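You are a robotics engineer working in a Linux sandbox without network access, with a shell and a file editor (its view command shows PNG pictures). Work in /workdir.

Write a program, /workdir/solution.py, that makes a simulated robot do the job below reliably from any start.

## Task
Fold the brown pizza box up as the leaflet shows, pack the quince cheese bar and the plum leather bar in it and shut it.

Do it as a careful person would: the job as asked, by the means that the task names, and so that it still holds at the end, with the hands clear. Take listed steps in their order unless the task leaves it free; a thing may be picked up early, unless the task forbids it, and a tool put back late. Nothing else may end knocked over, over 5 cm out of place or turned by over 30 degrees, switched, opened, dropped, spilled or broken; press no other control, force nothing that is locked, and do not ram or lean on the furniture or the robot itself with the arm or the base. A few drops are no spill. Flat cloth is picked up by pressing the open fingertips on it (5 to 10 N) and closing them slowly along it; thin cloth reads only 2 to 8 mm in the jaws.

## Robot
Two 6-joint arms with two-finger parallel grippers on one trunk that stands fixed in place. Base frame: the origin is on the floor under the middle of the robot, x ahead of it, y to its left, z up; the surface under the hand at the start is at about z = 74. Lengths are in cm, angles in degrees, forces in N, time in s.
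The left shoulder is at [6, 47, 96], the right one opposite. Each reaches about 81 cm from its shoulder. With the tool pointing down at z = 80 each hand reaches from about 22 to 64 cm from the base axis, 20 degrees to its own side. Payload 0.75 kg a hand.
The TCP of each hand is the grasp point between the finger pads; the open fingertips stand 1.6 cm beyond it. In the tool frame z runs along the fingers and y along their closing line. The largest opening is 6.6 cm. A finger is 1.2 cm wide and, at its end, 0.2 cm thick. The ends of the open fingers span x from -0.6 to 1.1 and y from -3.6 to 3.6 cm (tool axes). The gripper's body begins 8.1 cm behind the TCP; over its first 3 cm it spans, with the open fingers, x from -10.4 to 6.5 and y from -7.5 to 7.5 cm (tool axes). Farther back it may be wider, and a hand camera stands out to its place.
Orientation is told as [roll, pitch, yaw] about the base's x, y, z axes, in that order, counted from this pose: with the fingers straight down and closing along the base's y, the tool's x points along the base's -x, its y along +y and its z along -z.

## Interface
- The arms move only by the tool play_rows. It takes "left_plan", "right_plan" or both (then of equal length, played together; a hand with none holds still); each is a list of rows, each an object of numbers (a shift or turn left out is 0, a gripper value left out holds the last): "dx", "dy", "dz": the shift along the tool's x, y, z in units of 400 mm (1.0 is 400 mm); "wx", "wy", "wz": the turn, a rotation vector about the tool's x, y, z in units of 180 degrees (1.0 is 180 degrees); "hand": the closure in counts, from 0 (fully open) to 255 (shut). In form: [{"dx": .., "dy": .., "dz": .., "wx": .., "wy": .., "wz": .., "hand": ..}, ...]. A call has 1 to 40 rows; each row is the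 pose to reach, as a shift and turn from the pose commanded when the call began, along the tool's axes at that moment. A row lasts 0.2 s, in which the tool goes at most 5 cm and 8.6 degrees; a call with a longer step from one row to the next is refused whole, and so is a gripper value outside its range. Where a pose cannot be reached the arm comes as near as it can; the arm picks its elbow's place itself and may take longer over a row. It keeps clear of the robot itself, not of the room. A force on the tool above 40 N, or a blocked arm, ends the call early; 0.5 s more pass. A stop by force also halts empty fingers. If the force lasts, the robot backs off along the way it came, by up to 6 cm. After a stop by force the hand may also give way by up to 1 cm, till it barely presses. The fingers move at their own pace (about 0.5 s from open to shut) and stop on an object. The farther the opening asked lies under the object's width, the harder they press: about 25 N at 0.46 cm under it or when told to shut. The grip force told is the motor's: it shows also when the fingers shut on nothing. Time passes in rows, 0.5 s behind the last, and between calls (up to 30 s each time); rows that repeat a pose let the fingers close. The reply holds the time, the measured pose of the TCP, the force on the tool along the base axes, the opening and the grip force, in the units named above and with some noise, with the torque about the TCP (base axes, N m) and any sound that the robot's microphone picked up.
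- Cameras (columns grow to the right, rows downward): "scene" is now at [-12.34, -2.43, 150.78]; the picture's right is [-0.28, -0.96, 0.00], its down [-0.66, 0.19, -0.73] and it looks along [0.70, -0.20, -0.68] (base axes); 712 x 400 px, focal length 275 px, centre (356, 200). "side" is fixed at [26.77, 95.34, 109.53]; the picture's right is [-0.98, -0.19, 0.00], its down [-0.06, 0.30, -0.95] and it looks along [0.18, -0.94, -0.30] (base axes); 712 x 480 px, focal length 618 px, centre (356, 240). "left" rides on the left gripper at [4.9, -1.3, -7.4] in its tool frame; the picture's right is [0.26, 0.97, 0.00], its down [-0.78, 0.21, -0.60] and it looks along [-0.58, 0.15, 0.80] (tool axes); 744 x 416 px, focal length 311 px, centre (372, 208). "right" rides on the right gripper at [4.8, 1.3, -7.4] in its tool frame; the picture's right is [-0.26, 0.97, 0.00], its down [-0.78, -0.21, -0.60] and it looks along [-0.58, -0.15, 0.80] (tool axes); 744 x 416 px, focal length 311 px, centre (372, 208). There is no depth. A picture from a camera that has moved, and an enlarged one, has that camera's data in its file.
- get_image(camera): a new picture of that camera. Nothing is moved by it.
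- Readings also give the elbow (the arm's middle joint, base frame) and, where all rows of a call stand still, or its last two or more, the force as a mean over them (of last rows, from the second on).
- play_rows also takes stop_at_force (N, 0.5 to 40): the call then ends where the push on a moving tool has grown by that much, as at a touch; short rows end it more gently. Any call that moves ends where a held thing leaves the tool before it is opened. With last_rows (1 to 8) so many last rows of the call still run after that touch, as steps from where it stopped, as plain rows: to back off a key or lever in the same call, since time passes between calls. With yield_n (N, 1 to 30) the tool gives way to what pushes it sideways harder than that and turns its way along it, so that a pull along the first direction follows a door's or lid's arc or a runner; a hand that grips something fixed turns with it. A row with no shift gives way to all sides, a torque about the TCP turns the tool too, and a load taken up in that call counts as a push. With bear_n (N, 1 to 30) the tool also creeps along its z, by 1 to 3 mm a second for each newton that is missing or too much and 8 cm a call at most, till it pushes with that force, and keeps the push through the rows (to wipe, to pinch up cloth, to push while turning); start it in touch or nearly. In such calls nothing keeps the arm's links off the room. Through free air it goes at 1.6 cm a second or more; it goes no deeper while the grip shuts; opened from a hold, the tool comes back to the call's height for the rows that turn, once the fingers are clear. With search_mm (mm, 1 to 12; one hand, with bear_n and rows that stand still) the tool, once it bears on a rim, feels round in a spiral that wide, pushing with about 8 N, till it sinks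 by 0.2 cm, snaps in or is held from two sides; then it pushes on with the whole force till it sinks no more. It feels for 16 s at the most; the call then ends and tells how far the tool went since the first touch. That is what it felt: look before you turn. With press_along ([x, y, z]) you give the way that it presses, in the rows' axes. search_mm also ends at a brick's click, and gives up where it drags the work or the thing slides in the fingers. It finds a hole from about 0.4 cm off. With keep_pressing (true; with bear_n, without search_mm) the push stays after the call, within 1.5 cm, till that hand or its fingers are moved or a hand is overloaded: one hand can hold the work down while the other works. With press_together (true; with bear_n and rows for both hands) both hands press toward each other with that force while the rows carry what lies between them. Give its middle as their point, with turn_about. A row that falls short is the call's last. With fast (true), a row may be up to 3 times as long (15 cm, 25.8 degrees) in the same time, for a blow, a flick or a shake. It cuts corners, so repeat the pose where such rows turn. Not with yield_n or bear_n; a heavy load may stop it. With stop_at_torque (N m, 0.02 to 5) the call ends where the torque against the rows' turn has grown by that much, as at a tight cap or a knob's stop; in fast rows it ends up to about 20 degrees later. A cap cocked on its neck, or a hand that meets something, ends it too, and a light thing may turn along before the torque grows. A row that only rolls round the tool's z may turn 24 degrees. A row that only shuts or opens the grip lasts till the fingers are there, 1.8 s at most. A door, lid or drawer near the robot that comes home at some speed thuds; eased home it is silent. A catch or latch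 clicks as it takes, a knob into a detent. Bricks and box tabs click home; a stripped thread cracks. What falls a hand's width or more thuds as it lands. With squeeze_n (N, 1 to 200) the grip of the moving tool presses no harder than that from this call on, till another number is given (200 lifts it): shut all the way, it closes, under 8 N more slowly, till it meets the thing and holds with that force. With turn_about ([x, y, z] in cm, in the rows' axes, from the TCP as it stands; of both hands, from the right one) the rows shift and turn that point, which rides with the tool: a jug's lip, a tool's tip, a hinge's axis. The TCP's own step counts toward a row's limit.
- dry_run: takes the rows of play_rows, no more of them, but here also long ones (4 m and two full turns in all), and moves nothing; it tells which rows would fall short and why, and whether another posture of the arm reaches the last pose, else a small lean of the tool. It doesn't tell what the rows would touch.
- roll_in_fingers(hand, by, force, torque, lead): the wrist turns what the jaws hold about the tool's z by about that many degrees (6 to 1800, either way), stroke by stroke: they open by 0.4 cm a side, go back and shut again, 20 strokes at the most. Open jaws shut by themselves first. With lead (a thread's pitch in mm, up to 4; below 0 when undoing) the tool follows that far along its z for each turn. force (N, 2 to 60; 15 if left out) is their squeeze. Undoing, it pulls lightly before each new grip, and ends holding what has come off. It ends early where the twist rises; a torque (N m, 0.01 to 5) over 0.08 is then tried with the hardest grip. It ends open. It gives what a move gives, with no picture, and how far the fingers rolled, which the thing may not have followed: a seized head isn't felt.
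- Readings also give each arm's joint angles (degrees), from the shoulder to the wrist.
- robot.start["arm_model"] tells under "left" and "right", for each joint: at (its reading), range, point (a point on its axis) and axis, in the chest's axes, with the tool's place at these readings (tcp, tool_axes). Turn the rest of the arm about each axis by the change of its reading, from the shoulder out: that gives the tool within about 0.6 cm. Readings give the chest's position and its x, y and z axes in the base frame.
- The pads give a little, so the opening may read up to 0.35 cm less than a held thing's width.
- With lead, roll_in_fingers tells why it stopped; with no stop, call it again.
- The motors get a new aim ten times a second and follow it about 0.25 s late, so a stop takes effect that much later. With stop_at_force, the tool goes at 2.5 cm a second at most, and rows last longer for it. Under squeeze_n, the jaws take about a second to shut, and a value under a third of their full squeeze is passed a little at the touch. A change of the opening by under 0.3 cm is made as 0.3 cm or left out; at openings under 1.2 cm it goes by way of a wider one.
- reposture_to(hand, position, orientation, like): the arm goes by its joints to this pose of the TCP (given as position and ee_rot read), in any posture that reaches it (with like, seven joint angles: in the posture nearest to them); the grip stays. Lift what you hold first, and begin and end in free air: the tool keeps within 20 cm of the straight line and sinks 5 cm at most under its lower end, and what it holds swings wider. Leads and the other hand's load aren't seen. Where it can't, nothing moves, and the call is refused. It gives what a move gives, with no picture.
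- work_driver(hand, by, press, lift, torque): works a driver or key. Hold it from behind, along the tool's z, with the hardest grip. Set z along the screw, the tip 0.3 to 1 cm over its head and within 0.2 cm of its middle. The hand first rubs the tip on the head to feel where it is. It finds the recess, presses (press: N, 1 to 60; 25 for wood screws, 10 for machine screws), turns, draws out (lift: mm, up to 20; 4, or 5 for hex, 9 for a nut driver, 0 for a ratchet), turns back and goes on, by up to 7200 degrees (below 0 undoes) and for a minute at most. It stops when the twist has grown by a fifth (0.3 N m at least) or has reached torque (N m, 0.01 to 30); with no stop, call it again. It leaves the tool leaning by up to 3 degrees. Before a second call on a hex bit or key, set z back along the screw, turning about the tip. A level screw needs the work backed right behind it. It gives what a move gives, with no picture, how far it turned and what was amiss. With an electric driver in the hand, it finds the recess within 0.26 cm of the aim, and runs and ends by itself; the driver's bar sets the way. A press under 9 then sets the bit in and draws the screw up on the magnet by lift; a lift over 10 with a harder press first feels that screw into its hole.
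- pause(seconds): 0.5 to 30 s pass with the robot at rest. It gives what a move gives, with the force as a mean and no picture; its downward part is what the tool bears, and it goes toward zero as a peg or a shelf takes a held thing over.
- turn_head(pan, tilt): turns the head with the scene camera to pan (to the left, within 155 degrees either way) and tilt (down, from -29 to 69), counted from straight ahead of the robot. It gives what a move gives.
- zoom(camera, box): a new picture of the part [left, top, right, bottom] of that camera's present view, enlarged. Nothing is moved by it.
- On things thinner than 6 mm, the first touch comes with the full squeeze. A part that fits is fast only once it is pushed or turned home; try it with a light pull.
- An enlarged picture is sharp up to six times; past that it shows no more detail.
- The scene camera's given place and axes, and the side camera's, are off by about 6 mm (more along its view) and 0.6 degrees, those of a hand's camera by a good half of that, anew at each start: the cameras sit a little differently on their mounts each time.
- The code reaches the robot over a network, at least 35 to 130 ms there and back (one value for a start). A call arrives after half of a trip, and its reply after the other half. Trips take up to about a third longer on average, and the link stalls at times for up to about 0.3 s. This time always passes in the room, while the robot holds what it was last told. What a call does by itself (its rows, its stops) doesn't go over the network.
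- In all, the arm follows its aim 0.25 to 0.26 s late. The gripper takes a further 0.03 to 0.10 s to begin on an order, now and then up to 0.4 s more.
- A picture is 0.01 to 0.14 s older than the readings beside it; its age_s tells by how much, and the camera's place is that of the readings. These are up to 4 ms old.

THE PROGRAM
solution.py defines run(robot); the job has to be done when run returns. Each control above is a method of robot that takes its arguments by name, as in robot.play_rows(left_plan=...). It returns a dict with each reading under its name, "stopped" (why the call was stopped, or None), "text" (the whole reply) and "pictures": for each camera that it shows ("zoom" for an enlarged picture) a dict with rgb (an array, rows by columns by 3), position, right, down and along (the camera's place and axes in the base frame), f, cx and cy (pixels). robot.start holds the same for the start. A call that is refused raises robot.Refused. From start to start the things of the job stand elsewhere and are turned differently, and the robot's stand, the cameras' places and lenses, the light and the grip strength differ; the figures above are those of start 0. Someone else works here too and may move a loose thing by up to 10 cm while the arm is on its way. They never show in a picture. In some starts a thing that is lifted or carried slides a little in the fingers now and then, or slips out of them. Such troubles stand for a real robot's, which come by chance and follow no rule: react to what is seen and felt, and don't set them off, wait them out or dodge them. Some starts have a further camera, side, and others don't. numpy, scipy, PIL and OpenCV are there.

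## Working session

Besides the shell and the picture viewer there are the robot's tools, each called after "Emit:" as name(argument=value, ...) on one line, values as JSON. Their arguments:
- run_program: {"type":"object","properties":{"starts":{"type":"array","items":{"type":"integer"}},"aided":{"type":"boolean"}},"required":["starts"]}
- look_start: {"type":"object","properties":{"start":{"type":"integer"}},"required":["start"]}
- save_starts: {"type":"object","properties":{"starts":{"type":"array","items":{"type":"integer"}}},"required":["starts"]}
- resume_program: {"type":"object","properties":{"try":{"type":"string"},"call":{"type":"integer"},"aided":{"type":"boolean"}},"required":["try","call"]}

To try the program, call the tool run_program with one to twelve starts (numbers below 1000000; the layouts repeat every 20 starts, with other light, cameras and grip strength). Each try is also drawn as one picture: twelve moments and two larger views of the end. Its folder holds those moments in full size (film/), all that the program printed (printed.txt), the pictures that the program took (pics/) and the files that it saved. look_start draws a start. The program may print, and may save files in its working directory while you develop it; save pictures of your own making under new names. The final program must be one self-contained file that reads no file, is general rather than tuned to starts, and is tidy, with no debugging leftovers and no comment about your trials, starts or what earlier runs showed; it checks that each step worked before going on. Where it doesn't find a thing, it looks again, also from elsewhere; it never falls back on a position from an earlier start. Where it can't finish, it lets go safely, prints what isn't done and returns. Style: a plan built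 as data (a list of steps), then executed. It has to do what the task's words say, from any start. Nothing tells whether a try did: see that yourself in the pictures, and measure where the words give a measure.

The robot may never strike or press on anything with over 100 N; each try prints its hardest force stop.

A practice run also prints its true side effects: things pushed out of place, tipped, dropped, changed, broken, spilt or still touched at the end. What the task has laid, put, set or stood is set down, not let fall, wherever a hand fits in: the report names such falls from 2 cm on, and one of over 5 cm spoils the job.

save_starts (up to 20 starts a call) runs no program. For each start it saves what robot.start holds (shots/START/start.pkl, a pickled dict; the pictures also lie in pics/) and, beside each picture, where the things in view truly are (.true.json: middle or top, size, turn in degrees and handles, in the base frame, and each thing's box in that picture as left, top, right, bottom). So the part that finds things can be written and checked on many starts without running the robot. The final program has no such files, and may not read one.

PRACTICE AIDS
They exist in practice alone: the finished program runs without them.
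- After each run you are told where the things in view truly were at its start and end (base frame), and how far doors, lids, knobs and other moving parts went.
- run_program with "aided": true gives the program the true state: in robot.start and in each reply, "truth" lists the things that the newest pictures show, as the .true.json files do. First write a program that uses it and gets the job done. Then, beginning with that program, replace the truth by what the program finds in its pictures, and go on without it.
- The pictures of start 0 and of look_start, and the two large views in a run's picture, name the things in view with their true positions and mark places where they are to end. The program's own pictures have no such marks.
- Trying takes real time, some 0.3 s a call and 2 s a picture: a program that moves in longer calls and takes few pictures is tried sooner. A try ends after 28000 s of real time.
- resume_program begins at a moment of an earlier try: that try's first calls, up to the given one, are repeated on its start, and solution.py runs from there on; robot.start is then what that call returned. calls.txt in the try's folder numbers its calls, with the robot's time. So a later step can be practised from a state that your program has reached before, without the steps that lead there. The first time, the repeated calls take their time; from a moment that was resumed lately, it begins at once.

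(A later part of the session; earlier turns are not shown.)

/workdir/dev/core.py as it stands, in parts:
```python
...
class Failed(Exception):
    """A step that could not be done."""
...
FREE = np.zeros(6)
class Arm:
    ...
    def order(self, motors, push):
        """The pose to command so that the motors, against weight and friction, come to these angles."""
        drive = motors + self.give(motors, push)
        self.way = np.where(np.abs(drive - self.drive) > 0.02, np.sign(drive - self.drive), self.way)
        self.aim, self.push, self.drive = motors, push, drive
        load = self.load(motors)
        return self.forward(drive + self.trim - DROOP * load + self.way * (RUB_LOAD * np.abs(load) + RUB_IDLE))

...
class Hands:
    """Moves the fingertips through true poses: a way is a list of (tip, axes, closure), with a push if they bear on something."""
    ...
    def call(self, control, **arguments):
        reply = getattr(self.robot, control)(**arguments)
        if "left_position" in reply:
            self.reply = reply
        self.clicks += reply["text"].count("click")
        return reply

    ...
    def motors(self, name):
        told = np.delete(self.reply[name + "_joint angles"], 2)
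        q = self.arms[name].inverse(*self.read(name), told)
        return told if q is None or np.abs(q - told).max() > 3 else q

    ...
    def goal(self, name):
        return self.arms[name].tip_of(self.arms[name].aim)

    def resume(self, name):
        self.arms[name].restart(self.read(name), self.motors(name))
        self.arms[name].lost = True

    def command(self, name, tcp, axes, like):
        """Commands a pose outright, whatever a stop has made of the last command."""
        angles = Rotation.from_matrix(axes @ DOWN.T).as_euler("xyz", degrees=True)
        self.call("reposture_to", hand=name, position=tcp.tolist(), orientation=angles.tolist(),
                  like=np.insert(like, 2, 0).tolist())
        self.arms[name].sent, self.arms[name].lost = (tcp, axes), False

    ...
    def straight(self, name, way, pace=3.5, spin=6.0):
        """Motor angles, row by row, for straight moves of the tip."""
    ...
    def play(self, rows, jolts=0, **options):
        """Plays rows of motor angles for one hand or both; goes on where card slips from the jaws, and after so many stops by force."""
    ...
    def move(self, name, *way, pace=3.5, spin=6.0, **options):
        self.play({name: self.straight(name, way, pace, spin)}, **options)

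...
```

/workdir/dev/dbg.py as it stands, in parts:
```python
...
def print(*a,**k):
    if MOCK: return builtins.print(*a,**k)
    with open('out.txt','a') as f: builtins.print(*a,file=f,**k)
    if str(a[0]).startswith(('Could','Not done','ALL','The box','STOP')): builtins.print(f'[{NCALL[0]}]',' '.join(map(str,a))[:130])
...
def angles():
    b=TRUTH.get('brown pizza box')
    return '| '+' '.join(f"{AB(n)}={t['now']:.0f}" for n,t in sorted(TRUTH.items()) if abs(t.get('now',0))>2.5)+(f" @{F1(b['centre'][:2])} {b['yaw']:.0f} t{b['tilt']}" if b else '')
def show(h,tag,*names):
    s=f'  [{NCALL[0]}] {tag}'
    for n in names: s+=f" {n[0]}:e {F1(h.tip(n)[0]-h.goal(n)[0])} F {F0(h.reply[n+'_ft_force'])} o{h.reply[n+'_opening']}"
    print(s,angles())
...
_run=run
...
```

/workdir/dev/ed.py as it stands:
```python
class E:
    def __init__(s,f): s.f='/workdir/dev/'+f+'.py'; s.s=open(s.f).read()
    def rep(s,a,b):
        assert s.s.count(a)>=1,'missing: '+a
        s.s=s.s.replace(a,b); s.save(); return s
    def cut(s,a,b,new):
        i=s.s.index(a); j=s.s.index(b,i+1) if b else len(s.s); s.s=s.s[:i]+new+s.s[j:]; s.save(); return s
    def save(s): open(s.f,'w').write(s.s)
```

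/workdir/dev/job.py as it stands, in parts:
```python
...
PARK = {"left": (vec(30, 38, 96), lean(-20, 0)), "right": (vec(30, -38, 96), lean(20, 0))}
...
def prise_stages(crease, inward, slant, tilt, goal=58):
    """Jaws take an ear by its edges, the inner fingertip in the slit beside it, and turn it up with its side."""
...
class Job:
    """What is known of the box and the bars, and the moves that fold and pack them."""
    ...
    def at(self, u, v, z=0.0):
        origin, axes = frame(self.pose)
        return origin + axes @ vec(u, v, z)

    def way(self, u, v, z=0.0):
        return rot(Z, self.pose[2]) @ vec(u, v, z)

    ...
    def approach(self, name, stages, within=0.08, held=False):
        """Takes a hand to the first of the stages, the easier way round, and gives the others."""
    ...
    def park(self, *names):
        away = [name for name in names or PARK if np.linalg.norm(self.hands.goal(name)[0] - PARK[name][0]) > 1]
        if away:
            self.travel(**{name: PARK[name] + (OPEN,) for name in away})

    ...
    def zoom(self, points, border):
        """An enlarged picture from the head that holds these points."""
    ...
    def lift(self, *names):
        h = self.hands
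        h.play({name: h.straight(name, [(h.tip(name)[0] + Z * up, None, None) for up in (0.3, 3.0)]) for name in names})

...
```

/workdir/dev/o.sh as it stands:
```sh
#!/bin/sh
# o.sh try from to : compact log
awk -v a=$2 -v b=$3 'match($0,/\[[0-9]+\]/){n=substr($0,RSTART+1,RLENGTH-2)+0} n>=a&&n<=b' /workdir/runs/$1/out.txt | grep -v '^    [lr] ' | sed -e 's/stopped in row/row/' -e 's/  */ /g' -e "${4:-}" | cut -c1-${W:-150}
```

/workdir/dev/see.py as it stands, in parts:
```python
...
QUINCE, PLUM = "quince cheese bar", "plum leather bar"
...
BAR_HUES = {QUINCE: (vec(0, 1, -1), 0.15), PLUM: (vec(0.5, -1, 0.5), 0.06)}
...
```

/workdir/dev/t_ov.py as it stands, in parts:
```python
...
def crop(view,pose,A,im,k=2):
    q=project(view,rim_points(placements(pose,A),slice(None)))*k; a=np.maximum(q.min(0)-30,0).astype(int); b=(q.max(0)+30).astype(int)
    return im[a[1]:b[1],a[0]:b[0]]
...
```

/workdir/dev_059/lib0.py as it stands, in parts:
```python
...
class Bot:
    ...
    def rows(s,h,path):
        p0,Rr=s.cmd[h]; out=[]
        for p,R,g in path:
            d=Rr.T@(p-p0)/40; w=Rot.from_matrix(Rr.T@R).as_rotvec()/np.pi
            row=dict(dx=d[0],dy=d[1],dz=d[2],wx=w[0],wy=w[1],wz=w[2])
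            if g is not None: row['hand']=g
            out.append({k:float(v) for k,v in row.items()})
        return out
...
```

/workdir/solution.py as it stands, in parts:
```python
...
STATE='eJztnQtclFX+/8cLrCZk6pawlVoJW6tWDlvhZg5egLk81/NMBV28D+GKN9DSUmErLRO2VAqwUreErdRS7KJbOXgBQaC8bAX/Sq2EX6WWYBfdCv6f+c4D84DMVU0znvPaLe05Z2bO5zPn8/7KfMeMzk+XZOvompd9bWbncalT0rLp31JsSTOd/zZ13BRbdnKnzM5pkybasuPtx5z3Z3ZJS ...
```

```bash
cd /workdir; cat dev/see.py; cat dev/ld.py
```

```text
# ---------------------------------------------------------------- the table and the bars
BAR_LONG, BAR_WIDE, BAR_HIGH = 9.5, 4.6, 1.7
QUINCE, PLUM = "quince cheese bar", "plum leather bar"
# The mix of red, green and blue in which each bar stands out, and the level that parts it from all else.
BAR_HUES = {QUINCE: (vec(0, 1, -1), 0.15), PLUM: (vec(0.5, -1, 0.5), 0.06)}
MAP_FROM, MAP_CELL, MAP_SIZE = vec(15, -60), 0.5, (130, 260)


def chroma(rgb):
    soft = cv2.GaussianBlur(rgb.astype(np.float32), (0, 0), 0.7)
    return soft / (soft.sum(2, keepdims=True) + 20)


def ground(corner, cell, size, high=0.0):
    """A grid of points on a level."""
    steps = [corner[k] + cell * np.arange(size[k]) for k in (0, 1)]
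    return np.stack(np.meshgrid(*steps, [TABLE + high], indexing="ij"), -1)[:, :, 0]


def oblong(place, long, wide):
    return place[:2] + np.array([(1, 1), (-1, 1), (-1, -1), (1, -1)]) * (long / 2, wide / 2) @ rot(Z, place[2])[:2, :2].T


def drawn(outlines, corner=MAP_FROM, cell=MAP_CELL, size=MAP_SIZE):
    """The cells of a grid that lie in any of these outlines."""
    cells = np.zeros(size, np.uint8)
    for outline in outlines:
        cv2.fillPoly(cells, [np.round((outline[:, :2] - corner)[:, ::-1] / cell * 16).astype(np.int32)], 1, shift=4)
    return cells > 0


def distance_to(cells):
    return cv2.distanceTransform((~cells).astype(np.uint8), cv2.DIST_L2, 5) * MAP_CELL


def on_map(values, points):
    i, j = np.clip(np.round((points[:, :2] - MAP_FROM) / MAP_CELL).astype(int), 0, np.subtract(MAP_SIZE, 1)).T
    return values[i, j]


def panel_outlines(pose, angles):
    return [origin + np.c_[corners, 0 * corners[:, 0]] @ axes.T
            for origin, axes, (*_, corners) in zip(*placements(pose, angles), PANELS.values())]


def map_table(view, known):
    """Which cells of the map are table, and how far each is from what stands on it; the known outlines count as table."""
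    pixels, beside = project(view, ground(MAP_FROM, MAP_CELL, MAP_SIZE)), distance_to(drawn(known))
    blue, light = sample(chroma(view["rgb"]) @ (Z - X).astype(np.float32), pixels), sample(brightness(view["rgb"]), pixels)
    ring = (beside > 2) & (beside < 6)
    table = ((blue > np.median(blue[ring]) - 0.055) & (light > 0.55 * np.median(light[ring]))) | (beside < 2)
    table = cv2.morphologyEx(table.astype(np.uint8), cv2.MORPH_OPEN, np.ones((5, 5), np.uint8))
    table = cv2.morphologyEx(table, cv2.MORPH_CLOSE, np.ones((3, 3), np.uint8))
    hull = cv2.fillConvexPoly(np.zeros_like(table), cv2.convexHull(cv2.findNonZero(table)), 1)
    standing = cv2.morphologyEx(hull - table, cv2.MORPH_OPEN, np.ones((13, 13), np.uint8)) > 0
    return table > 0, distance_to(standing) - distance_to(~standing)


def search_bar(view, name, middle, reach, cell):
    """The place (x, y, yaw) at which a bar's shape best covers its colour, and how well it does."""
    mix, level = BAR_HUES[name]
    half = int(7 / cell)
    size = 2 * (int(reach / cell) + half) + 1
    corner = middle[:2] - cell * (size // 2)
    grid = ground(corner, cell, (size, size), BAR_HIGH / 2)
    like = np.clip((sample(chroma(view["rgb"]), project(view, grid)) @ mix.astype(np.float32) - level) / 0.06 + 0.5, 0, 1) * in_view(view, grid)
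    best = (-1.0, None)
    for yaw in range(-90, 90, 3):
        bar, label, around = (drawn([oblong(vec(0, 0, yaw), *sizes)], -cell * half, cell, (2 * half + 1,) * 2)
                              for sizes in ((BAR_LONG, BAR_WIDE), (4, BAR_WIDE + 3), (BAR_LONG + 3, BAR_WIDE + 3)))
        ends, rim = bar & ~label, around & ~bar
        shape = (ends + 0.3 * (bar & label) - rim) / ends.sum()
        score = cv2.matchTemplate(like.astype(np.float32), shape.astype(np.float32), cv2.TM_CCORR)
        score = cv2.GaussianBlur(score, (0, 0), 0.25 / cell)
        i, j = np.unravel_index(score.argmax(), score.shape)
        if score[i, j] > best[0]:
            best = score[i, j], np.r_[grid[i + half, j + half, :2], yaw]
    return best[1], best[0]


# ---------------------------------------------------------------- the folds as a picture shows them
SLABS = [np.array([(u, v, z) for u, v in corners for z in (0, CARD)]) for *_, corners in PANELS.values()]
RANGES = {"side": (0, 100), "ear": (-45, 110), "wing": (0, 110), "flap": (0, 130), "wall": (0, 110), "top": (0, 110), "lid": (0, 100)}
CHAINS = (("front wall", "wall top", "inner wall"), ("back wall", "lid"))


def fluted_edges():
    """Which rim points lie on cut edges across the flutes; those show as dark dashed lines."""
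    beyond = (RIM_POINT + 0.12 * RIM_OUT)[:, :2].astype(np.float32)
    joined = [any(cv2.pointPolygonTest(corners.astype(np.float32), point.tolist(), False) > 0 for *_, corners in PANELS.values()) for point in beyond]
    return np.flatnonzero((np.abs(RIM_ALONG[:, 1]) > 0.6) & (RIM_POINT[:, 2] < CARD / 2) & ~np.array(joined))


FLUTED = fluted_edges()


class Evidence:
    """Tells how well a pose and a set of angles explain a picture: by what is card-coloured and by the dark cut edges."""

    def __init__(self, view):
        self.view, colours = view, chroma(view["rgb"])
        warm = colours[..., 0] - colours[..., 2]
        card, table = np.percentile(warm[warm > 0.02], 60), np.percentile(warm[warm < 0.02], 20)
        light = np.log(brightness(view["rgb"]) + 10)
        lit = np.clip((light - np.median(light[warm > card]) + 0.65) / 0.2, 0, 1)
        self.card = (np.clip(2 * warm / card - 0.4, 0, 1) - np.clip(2 * warm / table - 0.4, 0, 1) * lit).astype(np.float32)
        lines = cv2.morphologyEx(light, cv2.MORPH_BLACKHAT, np.ones((5, 5), np.uint8))
        self.lines = cv2.GaussianBlur(np.clip(lines / 0.35, 0, 1), (0, 0), 0.7)

    def dim_foot(self, pose):
        """The foot of the near side is dark at any angle, so it does not count as a cut edge."""
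        origin, axes = frame(pose)
        ends = project(self.view, origin + np.array([(-8.25, -15, 0.15), (-8.25, 15, 0.15)]) @ axes.T)
        foot = cv2.line(np.zeros(self.lines.shape, np.uint8), *ends.astype(int).tolist(), 1, 7) > 0
        self.lines[foot] = np.minimum(self.lines[foot], 0.3)

    def cover(self, placement):
        mask = np.zeros(self.card.shape, np.uint8)
        for origin, axes, slab in zip(*placement, SLABS):
            corners = np.round((project(self.view, origin + slab @ axes.T) - 1) * 16).astype(np.int32)
            cv2.fillConvexPoly(mask, cv2.convexHull(corners), 1, shift=4)
        return cv2.erode(mask, np.ones((2, 2), np.uint8))

    def score(self, pose, angles):
        view, placement = self.view, placements(pose, angles)
        axes = placement[1][RIM_PANEL[FLUTED]]
        points = rim_points(placement, FLUTED) + axes[:, :, 2] * (CARD / 2 - 0.02)
        rays, pixels = points - view["position"], project(view, points)
        depth = rays @ view["along"]
        facing = -np.einsum("nij,nj,ni->n", axes, RIM_OUT[FLUTED], rays) / depth
        shown = np.flatnonzero((facing > 0.2) & in_view(view, points))
        shown = shown[depth_of_card(view, placement, pixels[shown]) > depth[shown] - 0.3]
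        dark = sample(self.lines, pixels[None, shown])[0] if len(shown) else 0.0
        pixel = (frame(pose)[0] - view["position"]) @ view["along"] / view["f"]
        return pixel ** 2 * float(np.vdot(self.card, self.cover(placement))) + 0.6 * ((dark - 0.2) * np.minimum(facing[shown], 0.8)).sum()

    def locate(self, pose, angles, turns):
        """The pose, turned by one of these angles and shifted anywhere nearby, that best covers the card."""
        card, best = cv2.copyMakeBorder(self.card[::4, ::4], *[30] * 4, cv2.BORDER_CONSTANT), (-np.inf, pose)
        middle = np.r_[pose[:2], TABLE]
        pixels_per_cm = (project(self.view, middle + np.array([X, Y])) - project(self.view, middle)).T
        for yaw in turns:
            turned = pose + (0, 0, yaw)
            score = cv2.matchTemplate(card, self.cover(placements(turned, angles))[::4, ::4].astype(np.float32), cv2.TM_CCORR)
            i, j = np.unravel_index(score.argmax(), score.shape)
            if score[i, j] > best[0]:
                best = score[i, j], turned + np.r_[np.linalg.solve(pixels_per_cm, 4 * vec(j - 30, i - 30)), 0]
        return best[1]

    def scan(self, pose, angles, choices, pull=0.004):
        """The best of the choices of angles for some panels; a slight pull keeps them where they were if the picture does not tell."""
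        tries = [dict(zip(choices, values)) for values in product(*choices.values())]
        return {**angles, **max(tries, key=lambda t: self.score(pose, {**angles, **t}) - pull * sum(abs(t[p] - angles[p]) for p in t))}

    def misfit(self, pose, angles):
        """The share of the box's shape in which the picture shows table."""
        return (self.card[self.cover(placements(pose, angles)) > 0] < -0.5).mean()


def fit_box(view, pose, angles, reaches, loose=()):
    """The pose and the loose panels' angles that fit the outline best, and how many of its points agree."""
    x, _, count = fit_outline(view, pose, angles, [1e-3] * 6, (2, 2, 4), reaches, loose)
    return pose + x[6:9], {**angles, **{part: angles[part] + a for part, a in zip(loose, x[9:])}}, count


def measure_box(view, pose, angles, unsure, turns):
    """The box's pose and angles in a picture, from where they were expected, and the misfit; unsure panels are sought at any angle."""
    evidence = Evidence(view)
    parts = [part for part in PANELS if part in unsure]
    bent = [part for part in PANELS if part in unsure or abs(angles[part]) > 3]

    def span(part, step):
        return np.r_[angles[part], np.arange(*RANGES[part.split()[-1]], step)]

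    pose = fit_box(view, evidence.locate(pose, angles, turns), angles, (16, 8, 4), bent)[0]
    evidence.dim_foot(pose)
    for chain in CHAINS:
        if unsure.issuperset(chain):
            angles = evidence.scan(pose, angles, {part: span(part, 22.0) for part in chain})
    for _ in range(2):
        for part in parts:
            angles = evidence.scan(pose, angles, {part: span(part, 2.0)})
        pose = fit_box(view, pose, angles, (6, 3, 3), bent)[0]
    for part in bent:
        angles = evidence.scan(pose, angles, {part: angles[part] + np.arange(-8, 8.1, 1.0)}, 0.004 if part in unsure else 0.06)
    pose, angles, count = fit_box(view, pose, angles, (3, 3), bent)
    return pose, angles, evidence.misfit(pose, angles) if count > 40 else 1.0


def apart(a, b):
    """How far two poses differ, in cm at the box's rim."""
    return np.linalg.norm((a - b)[:2]) + abs(wrap(a[2] - b[2])) / 5
import pickle,sys,glob,time
exec(open('/workdir/dev/core.py').read()); exec(open('/workdir/dev/see.py').read())
np.set_printoptions(precision=2,suppress=True,linewidth=200)
F1=lambda a:','.join(f'{x:.1f}' for x in a); F2=lambda a:','.join(f'{x:.2f}' for x in a)
def load(run,kind):
    out=[]; d=f'/workdir/runs/{run}'; L=pickle.load(open(d+'/log.pkl','rb'))
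    calls=[int(l.split()[0]) for l in open(d+'/calls.txt') if l.split()[-1] in('get_image','zoom')]
    files=sorted([f for f in glob.glob(d+'/pics/*.png') if not f.split('/')[-1].startswith('000')],key=lambda f:int(f.split('/')[-1].split('_')[0]))
    F=dict(zip(calls[::-1],files[::-1]))
    for e in L:
        if e['kind']==kind:
            e['run']=run
            if 'view' in e:
                if e['n'] not in F: continue
                e['view']['rgb']=cv2.imread(F[e['n']])[...,::-1].copy(); e['file']=F[e['n']]
            out.append(e)
    return out
```

```bash
cd /workdir; export OMP_NUM_THREADS=1 OPENBLAS_NUM_THREADS=1; cat > dev/mk.sh <<'E'
#!/bin/sh
# mk.sh extra ["try:call try:call ..."] [python line]
cd /workdir
cat dev/core.py dev/see.py dev/job.py dev/dbg.py dev/$1.py > solution.py
if [ -n "$2" ]; then echo "STATES={}" >> solution.py
for s in $2; do d=runs/${s%:*}; n=${s#*:}; t=$(grep -m1 "^== \[$n\]" $d/out.txt | sed 's/.* t=\([0-9]*\).*/\1/')
echo "STATES[$t]='$(base64 -w0 $d/state_$n.pkl)'" >> solution.py; done; fi
if [ -n "$3" ]; then echo "$3" >> solution.py; fi
python3 -m py_compile solution.py
E
python3 - <<'E'
import sys; sys.path.insert(0,'/workdir/dev')
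from ed import E
E('dbg').rep("if 'STATE' not in globals(): return _run(robot)","if 'STATES' not in globals(): return _run(robot)\n        STATE=STATES[min(STATES,key=lambda t:abs(t-robot.start['time_s']))]")
E('core').cut('''            if "passed its limit" in (reply["stopped"] or ""):''','''            if not slipped and''','''            jolts -= "passed its limit" in (reply["stopped"] or "")
            if reply["stopped"]:
                for name in self.arms.keys() - rows.keys():
                    self.bear_again(name)
''').rep('''        self.call("reposture_to", hand=name, position=tcp.tolist(), orientation=angles.tolist(),
                  like=np.insert(like, 2, 0).tolist())
        self.arms[name].sent, self.arms[name].lost = (tcp, axes), False
''','''        reply = self.call("reposture_to", hand=name, position=tcp.tolist(), orientation=angles.tolist(),
                          like=np.insert(like, 2, 0).tolist())
        if reply["stopped"]:
            for other in self.arms:
                self.resume(other)
            raise Failed(reply["stopped"])
        self.arms[name].sent, self.arms[name].lost = (tcp, axes), False

    def bear_again(self, name):
        """A stop of one hand takes the command from the other, too: this puts it back, with its push."""
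        arm = self.arms[name]
        push = arm.push
        self.command(name, *arm.order(arm.aim, FREE), self.motors(name))
        if push.any():
            self.move(name, self.goal(name) + (None, push))
''')
E('see').rep('''        lines = cv2.morphologyEx(light, cv2.MORPH_BLACKHAT''','''        self.card[colours @ BAR_HUES[PLUM][0] > BAR_HUES[PLUM][1]] = 0
        lines = cv2.morphologyEx(light, cv2.MORPH_BLACKHAT''')
E
cat > dev/x1.py <<'E'
def snap(job,tag):
    job.zoom(np.array([job.at(0,-2,12)]),26); show(job.hands,tag,'left','right')
def prise(self, name, crease, inward, slant):
    h = self.hands
    press, bite, fold, leave = self.approach(name, prise_stages(crease, inward, slant, -1.5))
    h.move(name, *press, pace=0.3)
    h.move(name, *bite, squeeze_n=20); snap(self,'bite')
    for k in range(0,len(fold),16): h.move(name, *fold[k:k+16], spin=3, jolts=2); snap(self,'fold')
    for k in (slice(0,6),slice(6,7),slice(7,8),slice(8,9)): h.move(name, *leave[k], jolts=1); snap(self,'leave')
    raise SystemExit
Job.prise=prise
_crush=Job.crush; _mv=Hands.move
def crush(self,name,*a):
    def mv(h,n,*way,**k):
        if len(way)>6 and not k:
            for i in range(0,len(way),4): _mv(h,n,*way[i:i+4]); snap(self,'unload')
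        else: _mv(h,n,*way,**k)
    Hands.move=mv; _crush(self,name,*a); self.lift('left'); snap(self,'lifted'); h=self.hands
    h.play({n: h.straight(n, [(h.goal(n)[0] * (1, 1, 0) + Z * 83, None, None)]) for n in PARK}); snap(self,'up'); self.park(); snap(self,'parked'); raise SystemExit
Job.crush=crush
E
grep "==" runs/070_start15/out.txt | sed -n '8,14p' | cut -c1-100
```

```text
== [158] fold the far side up t=266 | FaS=40 @32.9,3.2 3 t0
== [171] fold the far side up t=294 | FaS=55 @32.2,3.8 0 t0
== [189] fold the near side up t=328 | FBE=-11 FFE=-11 FaS=83 @31.8,3.9 1 t0
== [222] fold the near side up t=395 | FBE=-11 FFE=-10 FaS=83 NS=22 @38.3,-2.1 8 t0
== [235] fold the near side up t=423 | FBE=-11 FFE=-10 FaS=83 NS=37 @39.2,-2.9 3 t0
== [259] fold the near side up t=471 | FBE=-11 FFE=-10 FaS=83 NS=54 @39.3,-3.7 2 t0
== [281] fold the near side up t=516 | FBE=-11 FFE=-10 FaS=83 NS=65 @38.8,-3.0 7 t0
```

```bash
cd /workdir; sh dev/mk.sh x1 "070_start15:189 070_start15:281"
```

```text
(no output)
```

Emit:
resume_program(try="070_start15", call=189, aided=true)

```text
start 15: the program ran to its end; ended at 394 s after 42 calls; force stops 0; side effects: sweets box is still touched; picture: runs/072_start15/film.png
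truly, at the start (base frame, cm): brown pizza box middle [36.3, 11.7, 74.1], turned 7.0 degrees; quince cheese bar middle [29.8, -12.3, 74.8], turned -104.0 degrees; brown pizza box inside top [36.3, 11.9, 74.3], turned 7.0 degrees; plum leather bar middle [49.9, -21.0, 74.8], turned 31.0 degrees; brown pizza box left side middle [25.3, 10.3, 74.1], turned to -0.0 degrees (shut 90.0, open 0.0); brown pizza box front wall middle [37.8, 0.3, 74.1], turned to -0.0 degrees (shut 90.0, open 0.0); brown pizza box left front ear middle [26.8, -0.8, 74.1], turned to -0.0 degrees (shut 90.0, open 0.0); brown pizza box back wall middle [34.8, 23.2, 74.1], turned to -0.0 degrees (shut 90.0, open 0.0); brown pizza box right side middle [47.3, 13.2, 74.1], turned to -0.0 degrees (shut 90.0, open 0.0); brown pizza box wall top middle [38.2, -3.0, 74.1], turned to -0.0 degrees (shut 90.0, open 0.0); brown pizza box left back ear middle [23.9, 21.5, 74.1], turned to 0.0 degrees (shut 90.0, open 0.0); brown pizza box right front ear middle [48.7, 2.0, 74.1], turned to -0.0 degrees (shut 90.0, open 0.0); brown pizza box inner wall middle [38.6, -6.1, 74.1], turned to -0.0 degrees (shut 90.0, open 0.0); brown pizza box right back ear middle [45.8, 24.3, 74.1], turned to 0.0 degrees (shut 90.0, open 0.0); pizza box leaflet middle [62.9, 16.6, 87.3], turned -75.0 degrees; brown pizza box lid middle [33.4, 34.2, 74.1], turned to 0.0 degrees (shut 90.0, open 0.0)
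truly, at the end (base frame, cm): brown pizza box middle [38.1, -2.0, 74.1], turned 8.0 degrees; quince cheese bar middle [48.0, -35.2, 74.8], turned -1.0 degrees; brown pizza box inside top [38.0, -1.8, 74.3], turned 8.0 degrees; plum leather bar middle [55.8, -21.8, 74.8], turned 0.0 degrees; brown pizza box back wall middle [36.5, 9.5, 74.2], turned to 0.1 degrees (shut 90.0, open 0.0); brown pizza box left front ear middle [28.8, -14.6, 75.3], turned to 0.1 degrees (shut 90.0, open 0.0); brown pizza box right side middle [46.5, -0.9, 77.0], turned to 83.3 degrees (shut 90.0, open 0.0); brown pizza box right back ear middle [45.6, 10.3, 77.0], turned to -11.0 degrees (shut 90.0, open 0.0); brown pizza box front wall middle [39.6, -13.5, 74.2], turned to 0.6 degrees (shut 90.0, open 0.0); brown pizza box left side middle [27.3, -3.4, 75.3], turned to 22.6 degrees (shut 90.0, open 0.0); brown pizza box wall top middle [40.0, -16.7, 74.2], turned to -0.3 degrees (shut 90.0, open 0.0); brown pizza box left back ear middle [25.9, 7.8, 75.3], turned to 0.8 degrees (shut 90.0, open 0.0); brown pizza box inner wall middle [40.4, -19.8, 74.2], turned to -0.3 degrees (shut 90.0, open 0.0); brown pizza box lid middle [35.1, 20.4, 74.2], turned to -0.2 degrees (shut 90.0, open 0.0); brown pizza box right front ear middle [48.5, -11.9, 77.0], turned to -10.6 degrees (shut 90.0, open 0.0); brown pizza box right lid wing middle [44.9, 22.1, 74.2], turned to 0.1 degrees (shut 90.0, open 0.0)
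truly, parts that move: brown pizza box left side turns from 90 (shut) to 0 (open) degrees: -0 at the start, -0 to 52.3 on the way, 22.6 at the end; brown pizza box front wall turns from 90 (shut) to 0 (open) degrees: -0 at the start, -0.3 to 2.9 on the way, 0.6 at the end; brown pizza box left front ear turns from 90 (shut) to 0 (open) degrees: -0 at the start, -0.3 to 5.4 on the way, 0.1 at the end; brown pizza box back wall turns from 90 (shut) to 0 (open) degrees: -0 at the start, -0.1 to 6 on the way, 0.1 at the end; brown pizza box right side turns from 90 (shut) to 0 (open) degrees: -0 at the start, -0 to 148.5 on the way, 83.3 at the end; brown pizza box wall top turns from 90 (shut) to 0 (open) degrees: -0 at the start, -0.3 to 0.3 on the way, -0.3 at the end; brown pizza box left back ear turns from 90 (shut) to 0 (open) degrees: 0 at the start, 0 to 4.6 on the way, 0.8 at the end; brown pizza box right front ear turns from 90 (shut) to 0 (open) degrees: -0 at the start, -25.5 to -0 on the way, -10.6 at the end
```

Emit:
resume_program(try="070_start15", call=281, aided=true)

```text
start 15: the program ran to its end; ended at 555 s after 28 calls; force stops 1, the hardest at 56 N; side effects: sweets box left dust is still touched; picture: runs/073_start15/film.png
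truly, at the start (base frame, cm): brown pizza box middle [36.3, 11.7, 74.1], turned 7.0 degrees; quince cheese bar middle [29.8, -12.3, 74.8], turned -104.0 degrees; brown pizza box inside top [36.3, 11.9, 74.3], turned 7.0 degrees; plum leather bar middle [49.9, -21.0, 74.8], turned 31.0 degrees; brown pizza box left side middle [25.3, 10.3, 74.1], turned to -0.0 degrees (shut 90.0, open 0.0); brown pizza box front wall middle [37.8, 0.3, 74.1], turned to -0.0 degrees (shut 90.0, open 0.0); brown pizza box left front ear middle [26.8, -0.8, 74.1], turned to -0.0 degrees (shut 90.0, open 0.0); brown pizza box back wall middle [34.8, 23.2, 74.1], turned to -0.0 degrees (shut 90.0, open 0.0); brown pizza box right side middle [47.3, 13.2, 74.1], turned to -0.0 degrees (shut 90.0, open 0.0); brown pizza box wall top middle [38.2, -3.0, 74.1], turned to -0.0 degrees (shut 90.0, open 0.0); brown pizza box left back ear middle [23.9, 21.5, 74.1], turned to 0.0 degrees (shut 90.0, open 0.0); brown pizza box right front ear middle [48.7, 2.0, 74.1], turned to -0.0 degrees (shut 90.0, open 0.0); brown pizza box inner wall middle [38.6, -6.1, 74.1], turned to -0.0 degrees (shut 90.0, open 0.0); brown pizza box right back ear middle [45.8, 24.3, 74.1], turned to 0.0 degrees (shut 90.0, open 0.0); pizza box leaflet middle [62.9, 16.6, 87.3], turned -75.0 degrees; brown pizza box lid middle [33.4, 34.2, 74.1], turned to 0.0 degrees (shut 90.0, open 0.0)
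truly, at the end (base frame, cm): brown pizza box middle [37.4, -11.9, 77.3], turned 26.0 degrees; quince cheese bar middle [48.0, -35.2, 74.8], turned -1.0 degrees; brown pizza box inside top [37.4, -11.7, 77.4], turned 26.0 degrees; plum leather bar middle [55.8, -21.8, 74.8], turned 0.0 degrees; brown pizza box left front ear middle [35.2, -25.2, 83.2], turned to -24.5 degrees (shut 90.0, open 0.0); brown pizza box lid flap middle [24.2, 18.4, 80.4], turned to 0.6 degrees (shut 90.0, open 0.0); brown pizza box inner wall middle [45.2, -28.1, 77.1], turned to -0.2 degrees (shut 90.0, open 0.0); brown pizza box left side middle [31.5, -14.7, 83.0], turned to 90.2 degrees (shut 90.0, open 0.0); brown pizza box wall top middle [43.8, -25.2, 77.1], turned to -0.0 degrees (shut 90.0, open 0.0); brown pizza box front wall middle [42.4, -22.3, 77.2], turned to 0.8 degrees (shut 90.0, open 0.0); brown pizza box right lid wing middle [36.4, 13.0, 75.4], turned to 1.4 degrees (shut 90.0, open 0.0); brown pizza box lid middle [28.2, 8.7, 78.9], turned to 5.0 degrees (shut 90.0, open 0.0); brown pizza box right front ear middle [50.6, -18.0, 76.5], turned to -7.0 degrees (shut 90.0, open 0.0); brown pizza box left back ear middle [25.8, -5.3, 83.6], turned to -25.0 degrees (shut 90.0, open 0.0); brown pizza box left lid wing middle [19.7, 5.0, 82.6], turned to 1.3 degrees (shut 90.0, open 0.0); brown pizza box right side middle [45.5, -8.0, 76.9], turned to 82.1 degrees (shut 90.0, open 0.0)
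truly, parts that move: brown pizza box left side turns from 90 (shut) to 0 (open) degrees: -0 at the start, -0 to 154.3 on the way, 90.2 at the end; brown pizza box front wall turns from 90 (shut) to 0 (open) degrees: -0 at the start, -0.8 to 0.8 on the way, 0.8 at the end; brown pizza box left front ear turns from 90 (shut) to 0 (open) degrees: -0 at the start, -51.4 to 1.4 on the way, -24.5 at the end; brown pizza box back wall turns from 90 (shut) to 0 (open) degrees: -0 at the start, -7.8 to 2 on the way, 2 at the end; brown pizza box right side turns from 90 (shut) to 0 (open) degrees: -0 at the start, -0 to 83.4 on the way, 82.1 at the end; brown pizza box wall top turns from 90 (shut) to 0 (open) degrees: -0 at the start, -0.2 to 0.8 on the way, -0 at the end; brown pizza box left back ear turns from 90 (shut) to 0 (open) degrees: 0 at the start, -51.8 to 0.3 on the way, -25 at the end; brown pizza box right front ear turns from 90 (shut) to 0 (open) degrees: -0 at the start, -10.7 to -0 on the way, -7 at the end
```

```bash
cd /workdir; for r in 072 073; do W=170 sh dev/o.sh ${r}_start15 0 999 's/o6.[0-9]* r/r/' | grep -v "look\|confirm"; ls runs/${r}_start15/pics | grep png | tr '\n' ' '; done
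```

```text
== [189] fold the near side up t=328 | FBE=-11 FFE=-11 @31.8,3.9 1 t0
 [196] dragged l:e 0.2,0.5,-0.0 F -9,13,18 r:e 0.0,-0.0,-0.0 F -13,-0,17 o6.6 | FBE=-11 FFE=-11 FaS=83 @37.9,-2.3 7 t0
 [215] bite l:e 0.1,0.2,0.0 F 3,-6,16 r:e 0.0,-0.0,0.1 F -2,-4,16 o5.23 | FBE=-11 FFE=-11 FaS=83 @37.9,-2.2 7 t0
 [217] fold l:e 0.1,0.2,0.0 F 2,-5,16 r:e 0.1,-0.0,0.0 F -9,-3,14 o5.14 | FBE=-11 FFE=-11 FaS=83 NS=15 @37.9,-2.2 7 t0
 [219] fold l:e 0.1,0.2,0.0 F 2,-3,17 r:e 0.0,0.0,-0.0 F -10,-2,18 o5.11 | FBE=-11 FFE=-11 FaS=83 NS=34 @37.9,-2.1 7 t0
 [221] fold l:e 0.0,0.2,0.0 F 2,-3,16 r:e -0.1,0.0,-0.0 F -10,-2,22 o5.11 | FBE=-11 FFE=-11 FaS=83 NS=52 @37.9,-2.1 7 t0
 [223] fold l:e 0.0,0.2,0.0 F 2,-3,18 r:e 0.1,0.0,0.1 F 7,6,-1 o5.14 | FBE=-11 FFE=-11 FaS=83 NS=25 @37.9,-2.1 7 t0
 [225] leave l:e 0.1,0.3,0.0 F 1,-3,20 r:e -0.4,0.0,-0.5 F 1,4,-15 o6.6 | FBE=-11 FFE=-11 FaS=83 NS=23 @38.0,-2.1 7 t1
 [227] leave l:e 0.1,0.3,0.2 F 0,-0,20 r:e -0.7,-0.1,-0.7 F -2,2,-16 o6.6 | BW=3 FBE=-11 FFE=-11 FaS=83 NFE=3 NS=23 @38.0,-2.1 7 t3
 [229] leave l:e 0.2,0.2,0.5 F 1,-1,9 r:e -0.9,-0.2,-1.0 F 0,2,-13 o6.6 | FBE=-11 FFE=-11 FaS=87 NS=23 @38.1,-2.0 8 t0
 [231] leave l:e 0.1,0.4,0.0 F 1,-1,19 r:e 0.1,0.0,-0.1 F -1,0,-8 o6.6 | FBE=-11 FFE=-11 FaS=83 NS=23 @38.1,-2.0 8 t0
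223_zoom.png 228_zoom.png 235_zoom.png 239_zoom.png 248_zoom.png 251_zoom.png 253_zoom.png 256_zoom.png 258_zoom.png 260_zoom.png 262_zoom.png 264_zoom.png 266_zoom.png 268_zoom.png == [281] fold the near side up t=517 | FBE=-11 FFE=-10 @38.8,-3.0 7 t0
 [295] crushed 7 a152 r:e 0.7,-0.8,-0.7 F -16,-6,25 o0.0 | FBE=-11 FFE=-10 FaS=83 NBE=-40 NFE=-40 NS=152 @38.8,-3.0 8 t0
 [295] crushed 0 a152 r:e 0.7,-0.8,-0.7 F -16,-6,25 o0.0 | FBE=-11 FFE=-10 FaS=83 NBE=-40 NFE=-40 NS=152 @38.8,-3.0 8 t0
 [295] crushed 0 a152 r:e 0.7,-0.8,-0.7 F -16,-6,25 o0.0 | FBE=-11 FFE=-10 FaS=83 NBE=-40 NFE=-40 NS=152 @38.8,-3.0 8 t0
 [297] unload l:e -0.2,0.2,-0.0 F -1,-0,17 r:e 0.9,-0.7,-0.8 F 19,15,-5 o0.0 | BW=-8 FBE=-11 FFE=-10 FaS=83 L=8 NBE=-52 NFE=-51 NS=154 @38.4,-3.0 6 t0
 [299] unload l:e -0.3,0.1,-0.0 F -3,-0,17 r:e 1.2,-0.5,-0.1 F 16,13,-10 o0.0 | BW=-5 FBE=-11 FFE=-10 FaS=83 L=9 NBE=-37 NFE=-37 NS=148 @37.2,-3.4 3 t4
 [301] unload l:e -0.5,-0.1,-0.0 F -4,-0,18 r:e 1.7,-0.4,0.3 F 14,11,-6 o0.0 | FBE=-11 FFE=-10 FaS=83 L=5 NBE=-25 NFE=-25 NS=135 @36.1,-3.7 0 t3
 [303] unload l:e -0.9,-0.4,-0.0 F -5,-2,16 r:e -0.1,0.3,-0.4 F 6,11,-14 o0.0 | BW=-5 FBE=-11 FFE=-10 FaS=83 L=17 NBE=-25 NFE=-25 NS=138 @34.1,-3.9 -4 t12
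 [305] lifted l:e 0.1,-0.0,0.1 F 7,-7,-8 r:e 0.0,0.0,0.0 F 4,4,-6 o0.0 | FBE=-11 FFE=-10 FaS=83 L=4 NBE=-25 NFE=-25 NS=116 @33.2,-2.4 8 t16
 [307] up l:e -0.0,0.1,-0.1 F -1,0,-8 r:e -0.1,-0.0,-0.1 F 1,1,-8 o0.0 | FBE=-11 FFE=-10 FaS=83 L=4 NBE=-25 NFE=-25 NS=112 @33.0,-2.6 7 t19
 [309] parked l:e -0.0,-0.0,0.0 F 9,-3,0 r:e 0.2,0.0,-0.0 F 9,3,0 o6.6 | FBE=-11 FFE=-7 FaS=82 L=5 NBE=-25 NFE=-24 NS=90 @37.4,-11.9 26 t21
325_zoom.png 330_zoom.png 334_zoom.png 342_zoom.png 344_zoom.png 346_zoom.png 348_zoom.png 350_zoom.png 352_zoom.png 354_zoom.png 
```

```bash
cd /workdir; p=runs/073_start15/pics; python3 - <<'E'
from PIL import Image
p='/workdir/runs/073_start15/pics/'
ims=[Image.open(p+f'{n}_zoom.png') for n in (342,346,350,352)]
print(ims[0].size)
W,H=ims[0].size
out=Image.new('RGB',(1200,800))
for k,im in enumerate(ims): out.paste(im.crop((W*0.3,H*0.35,W*0.75,H*0.9)).resize((600,400),Image.LANCZOS),(k%2*600,k//2*400))
out.save('/workdir/tmp/m.png')
E
```

```text
(712, 400)
```

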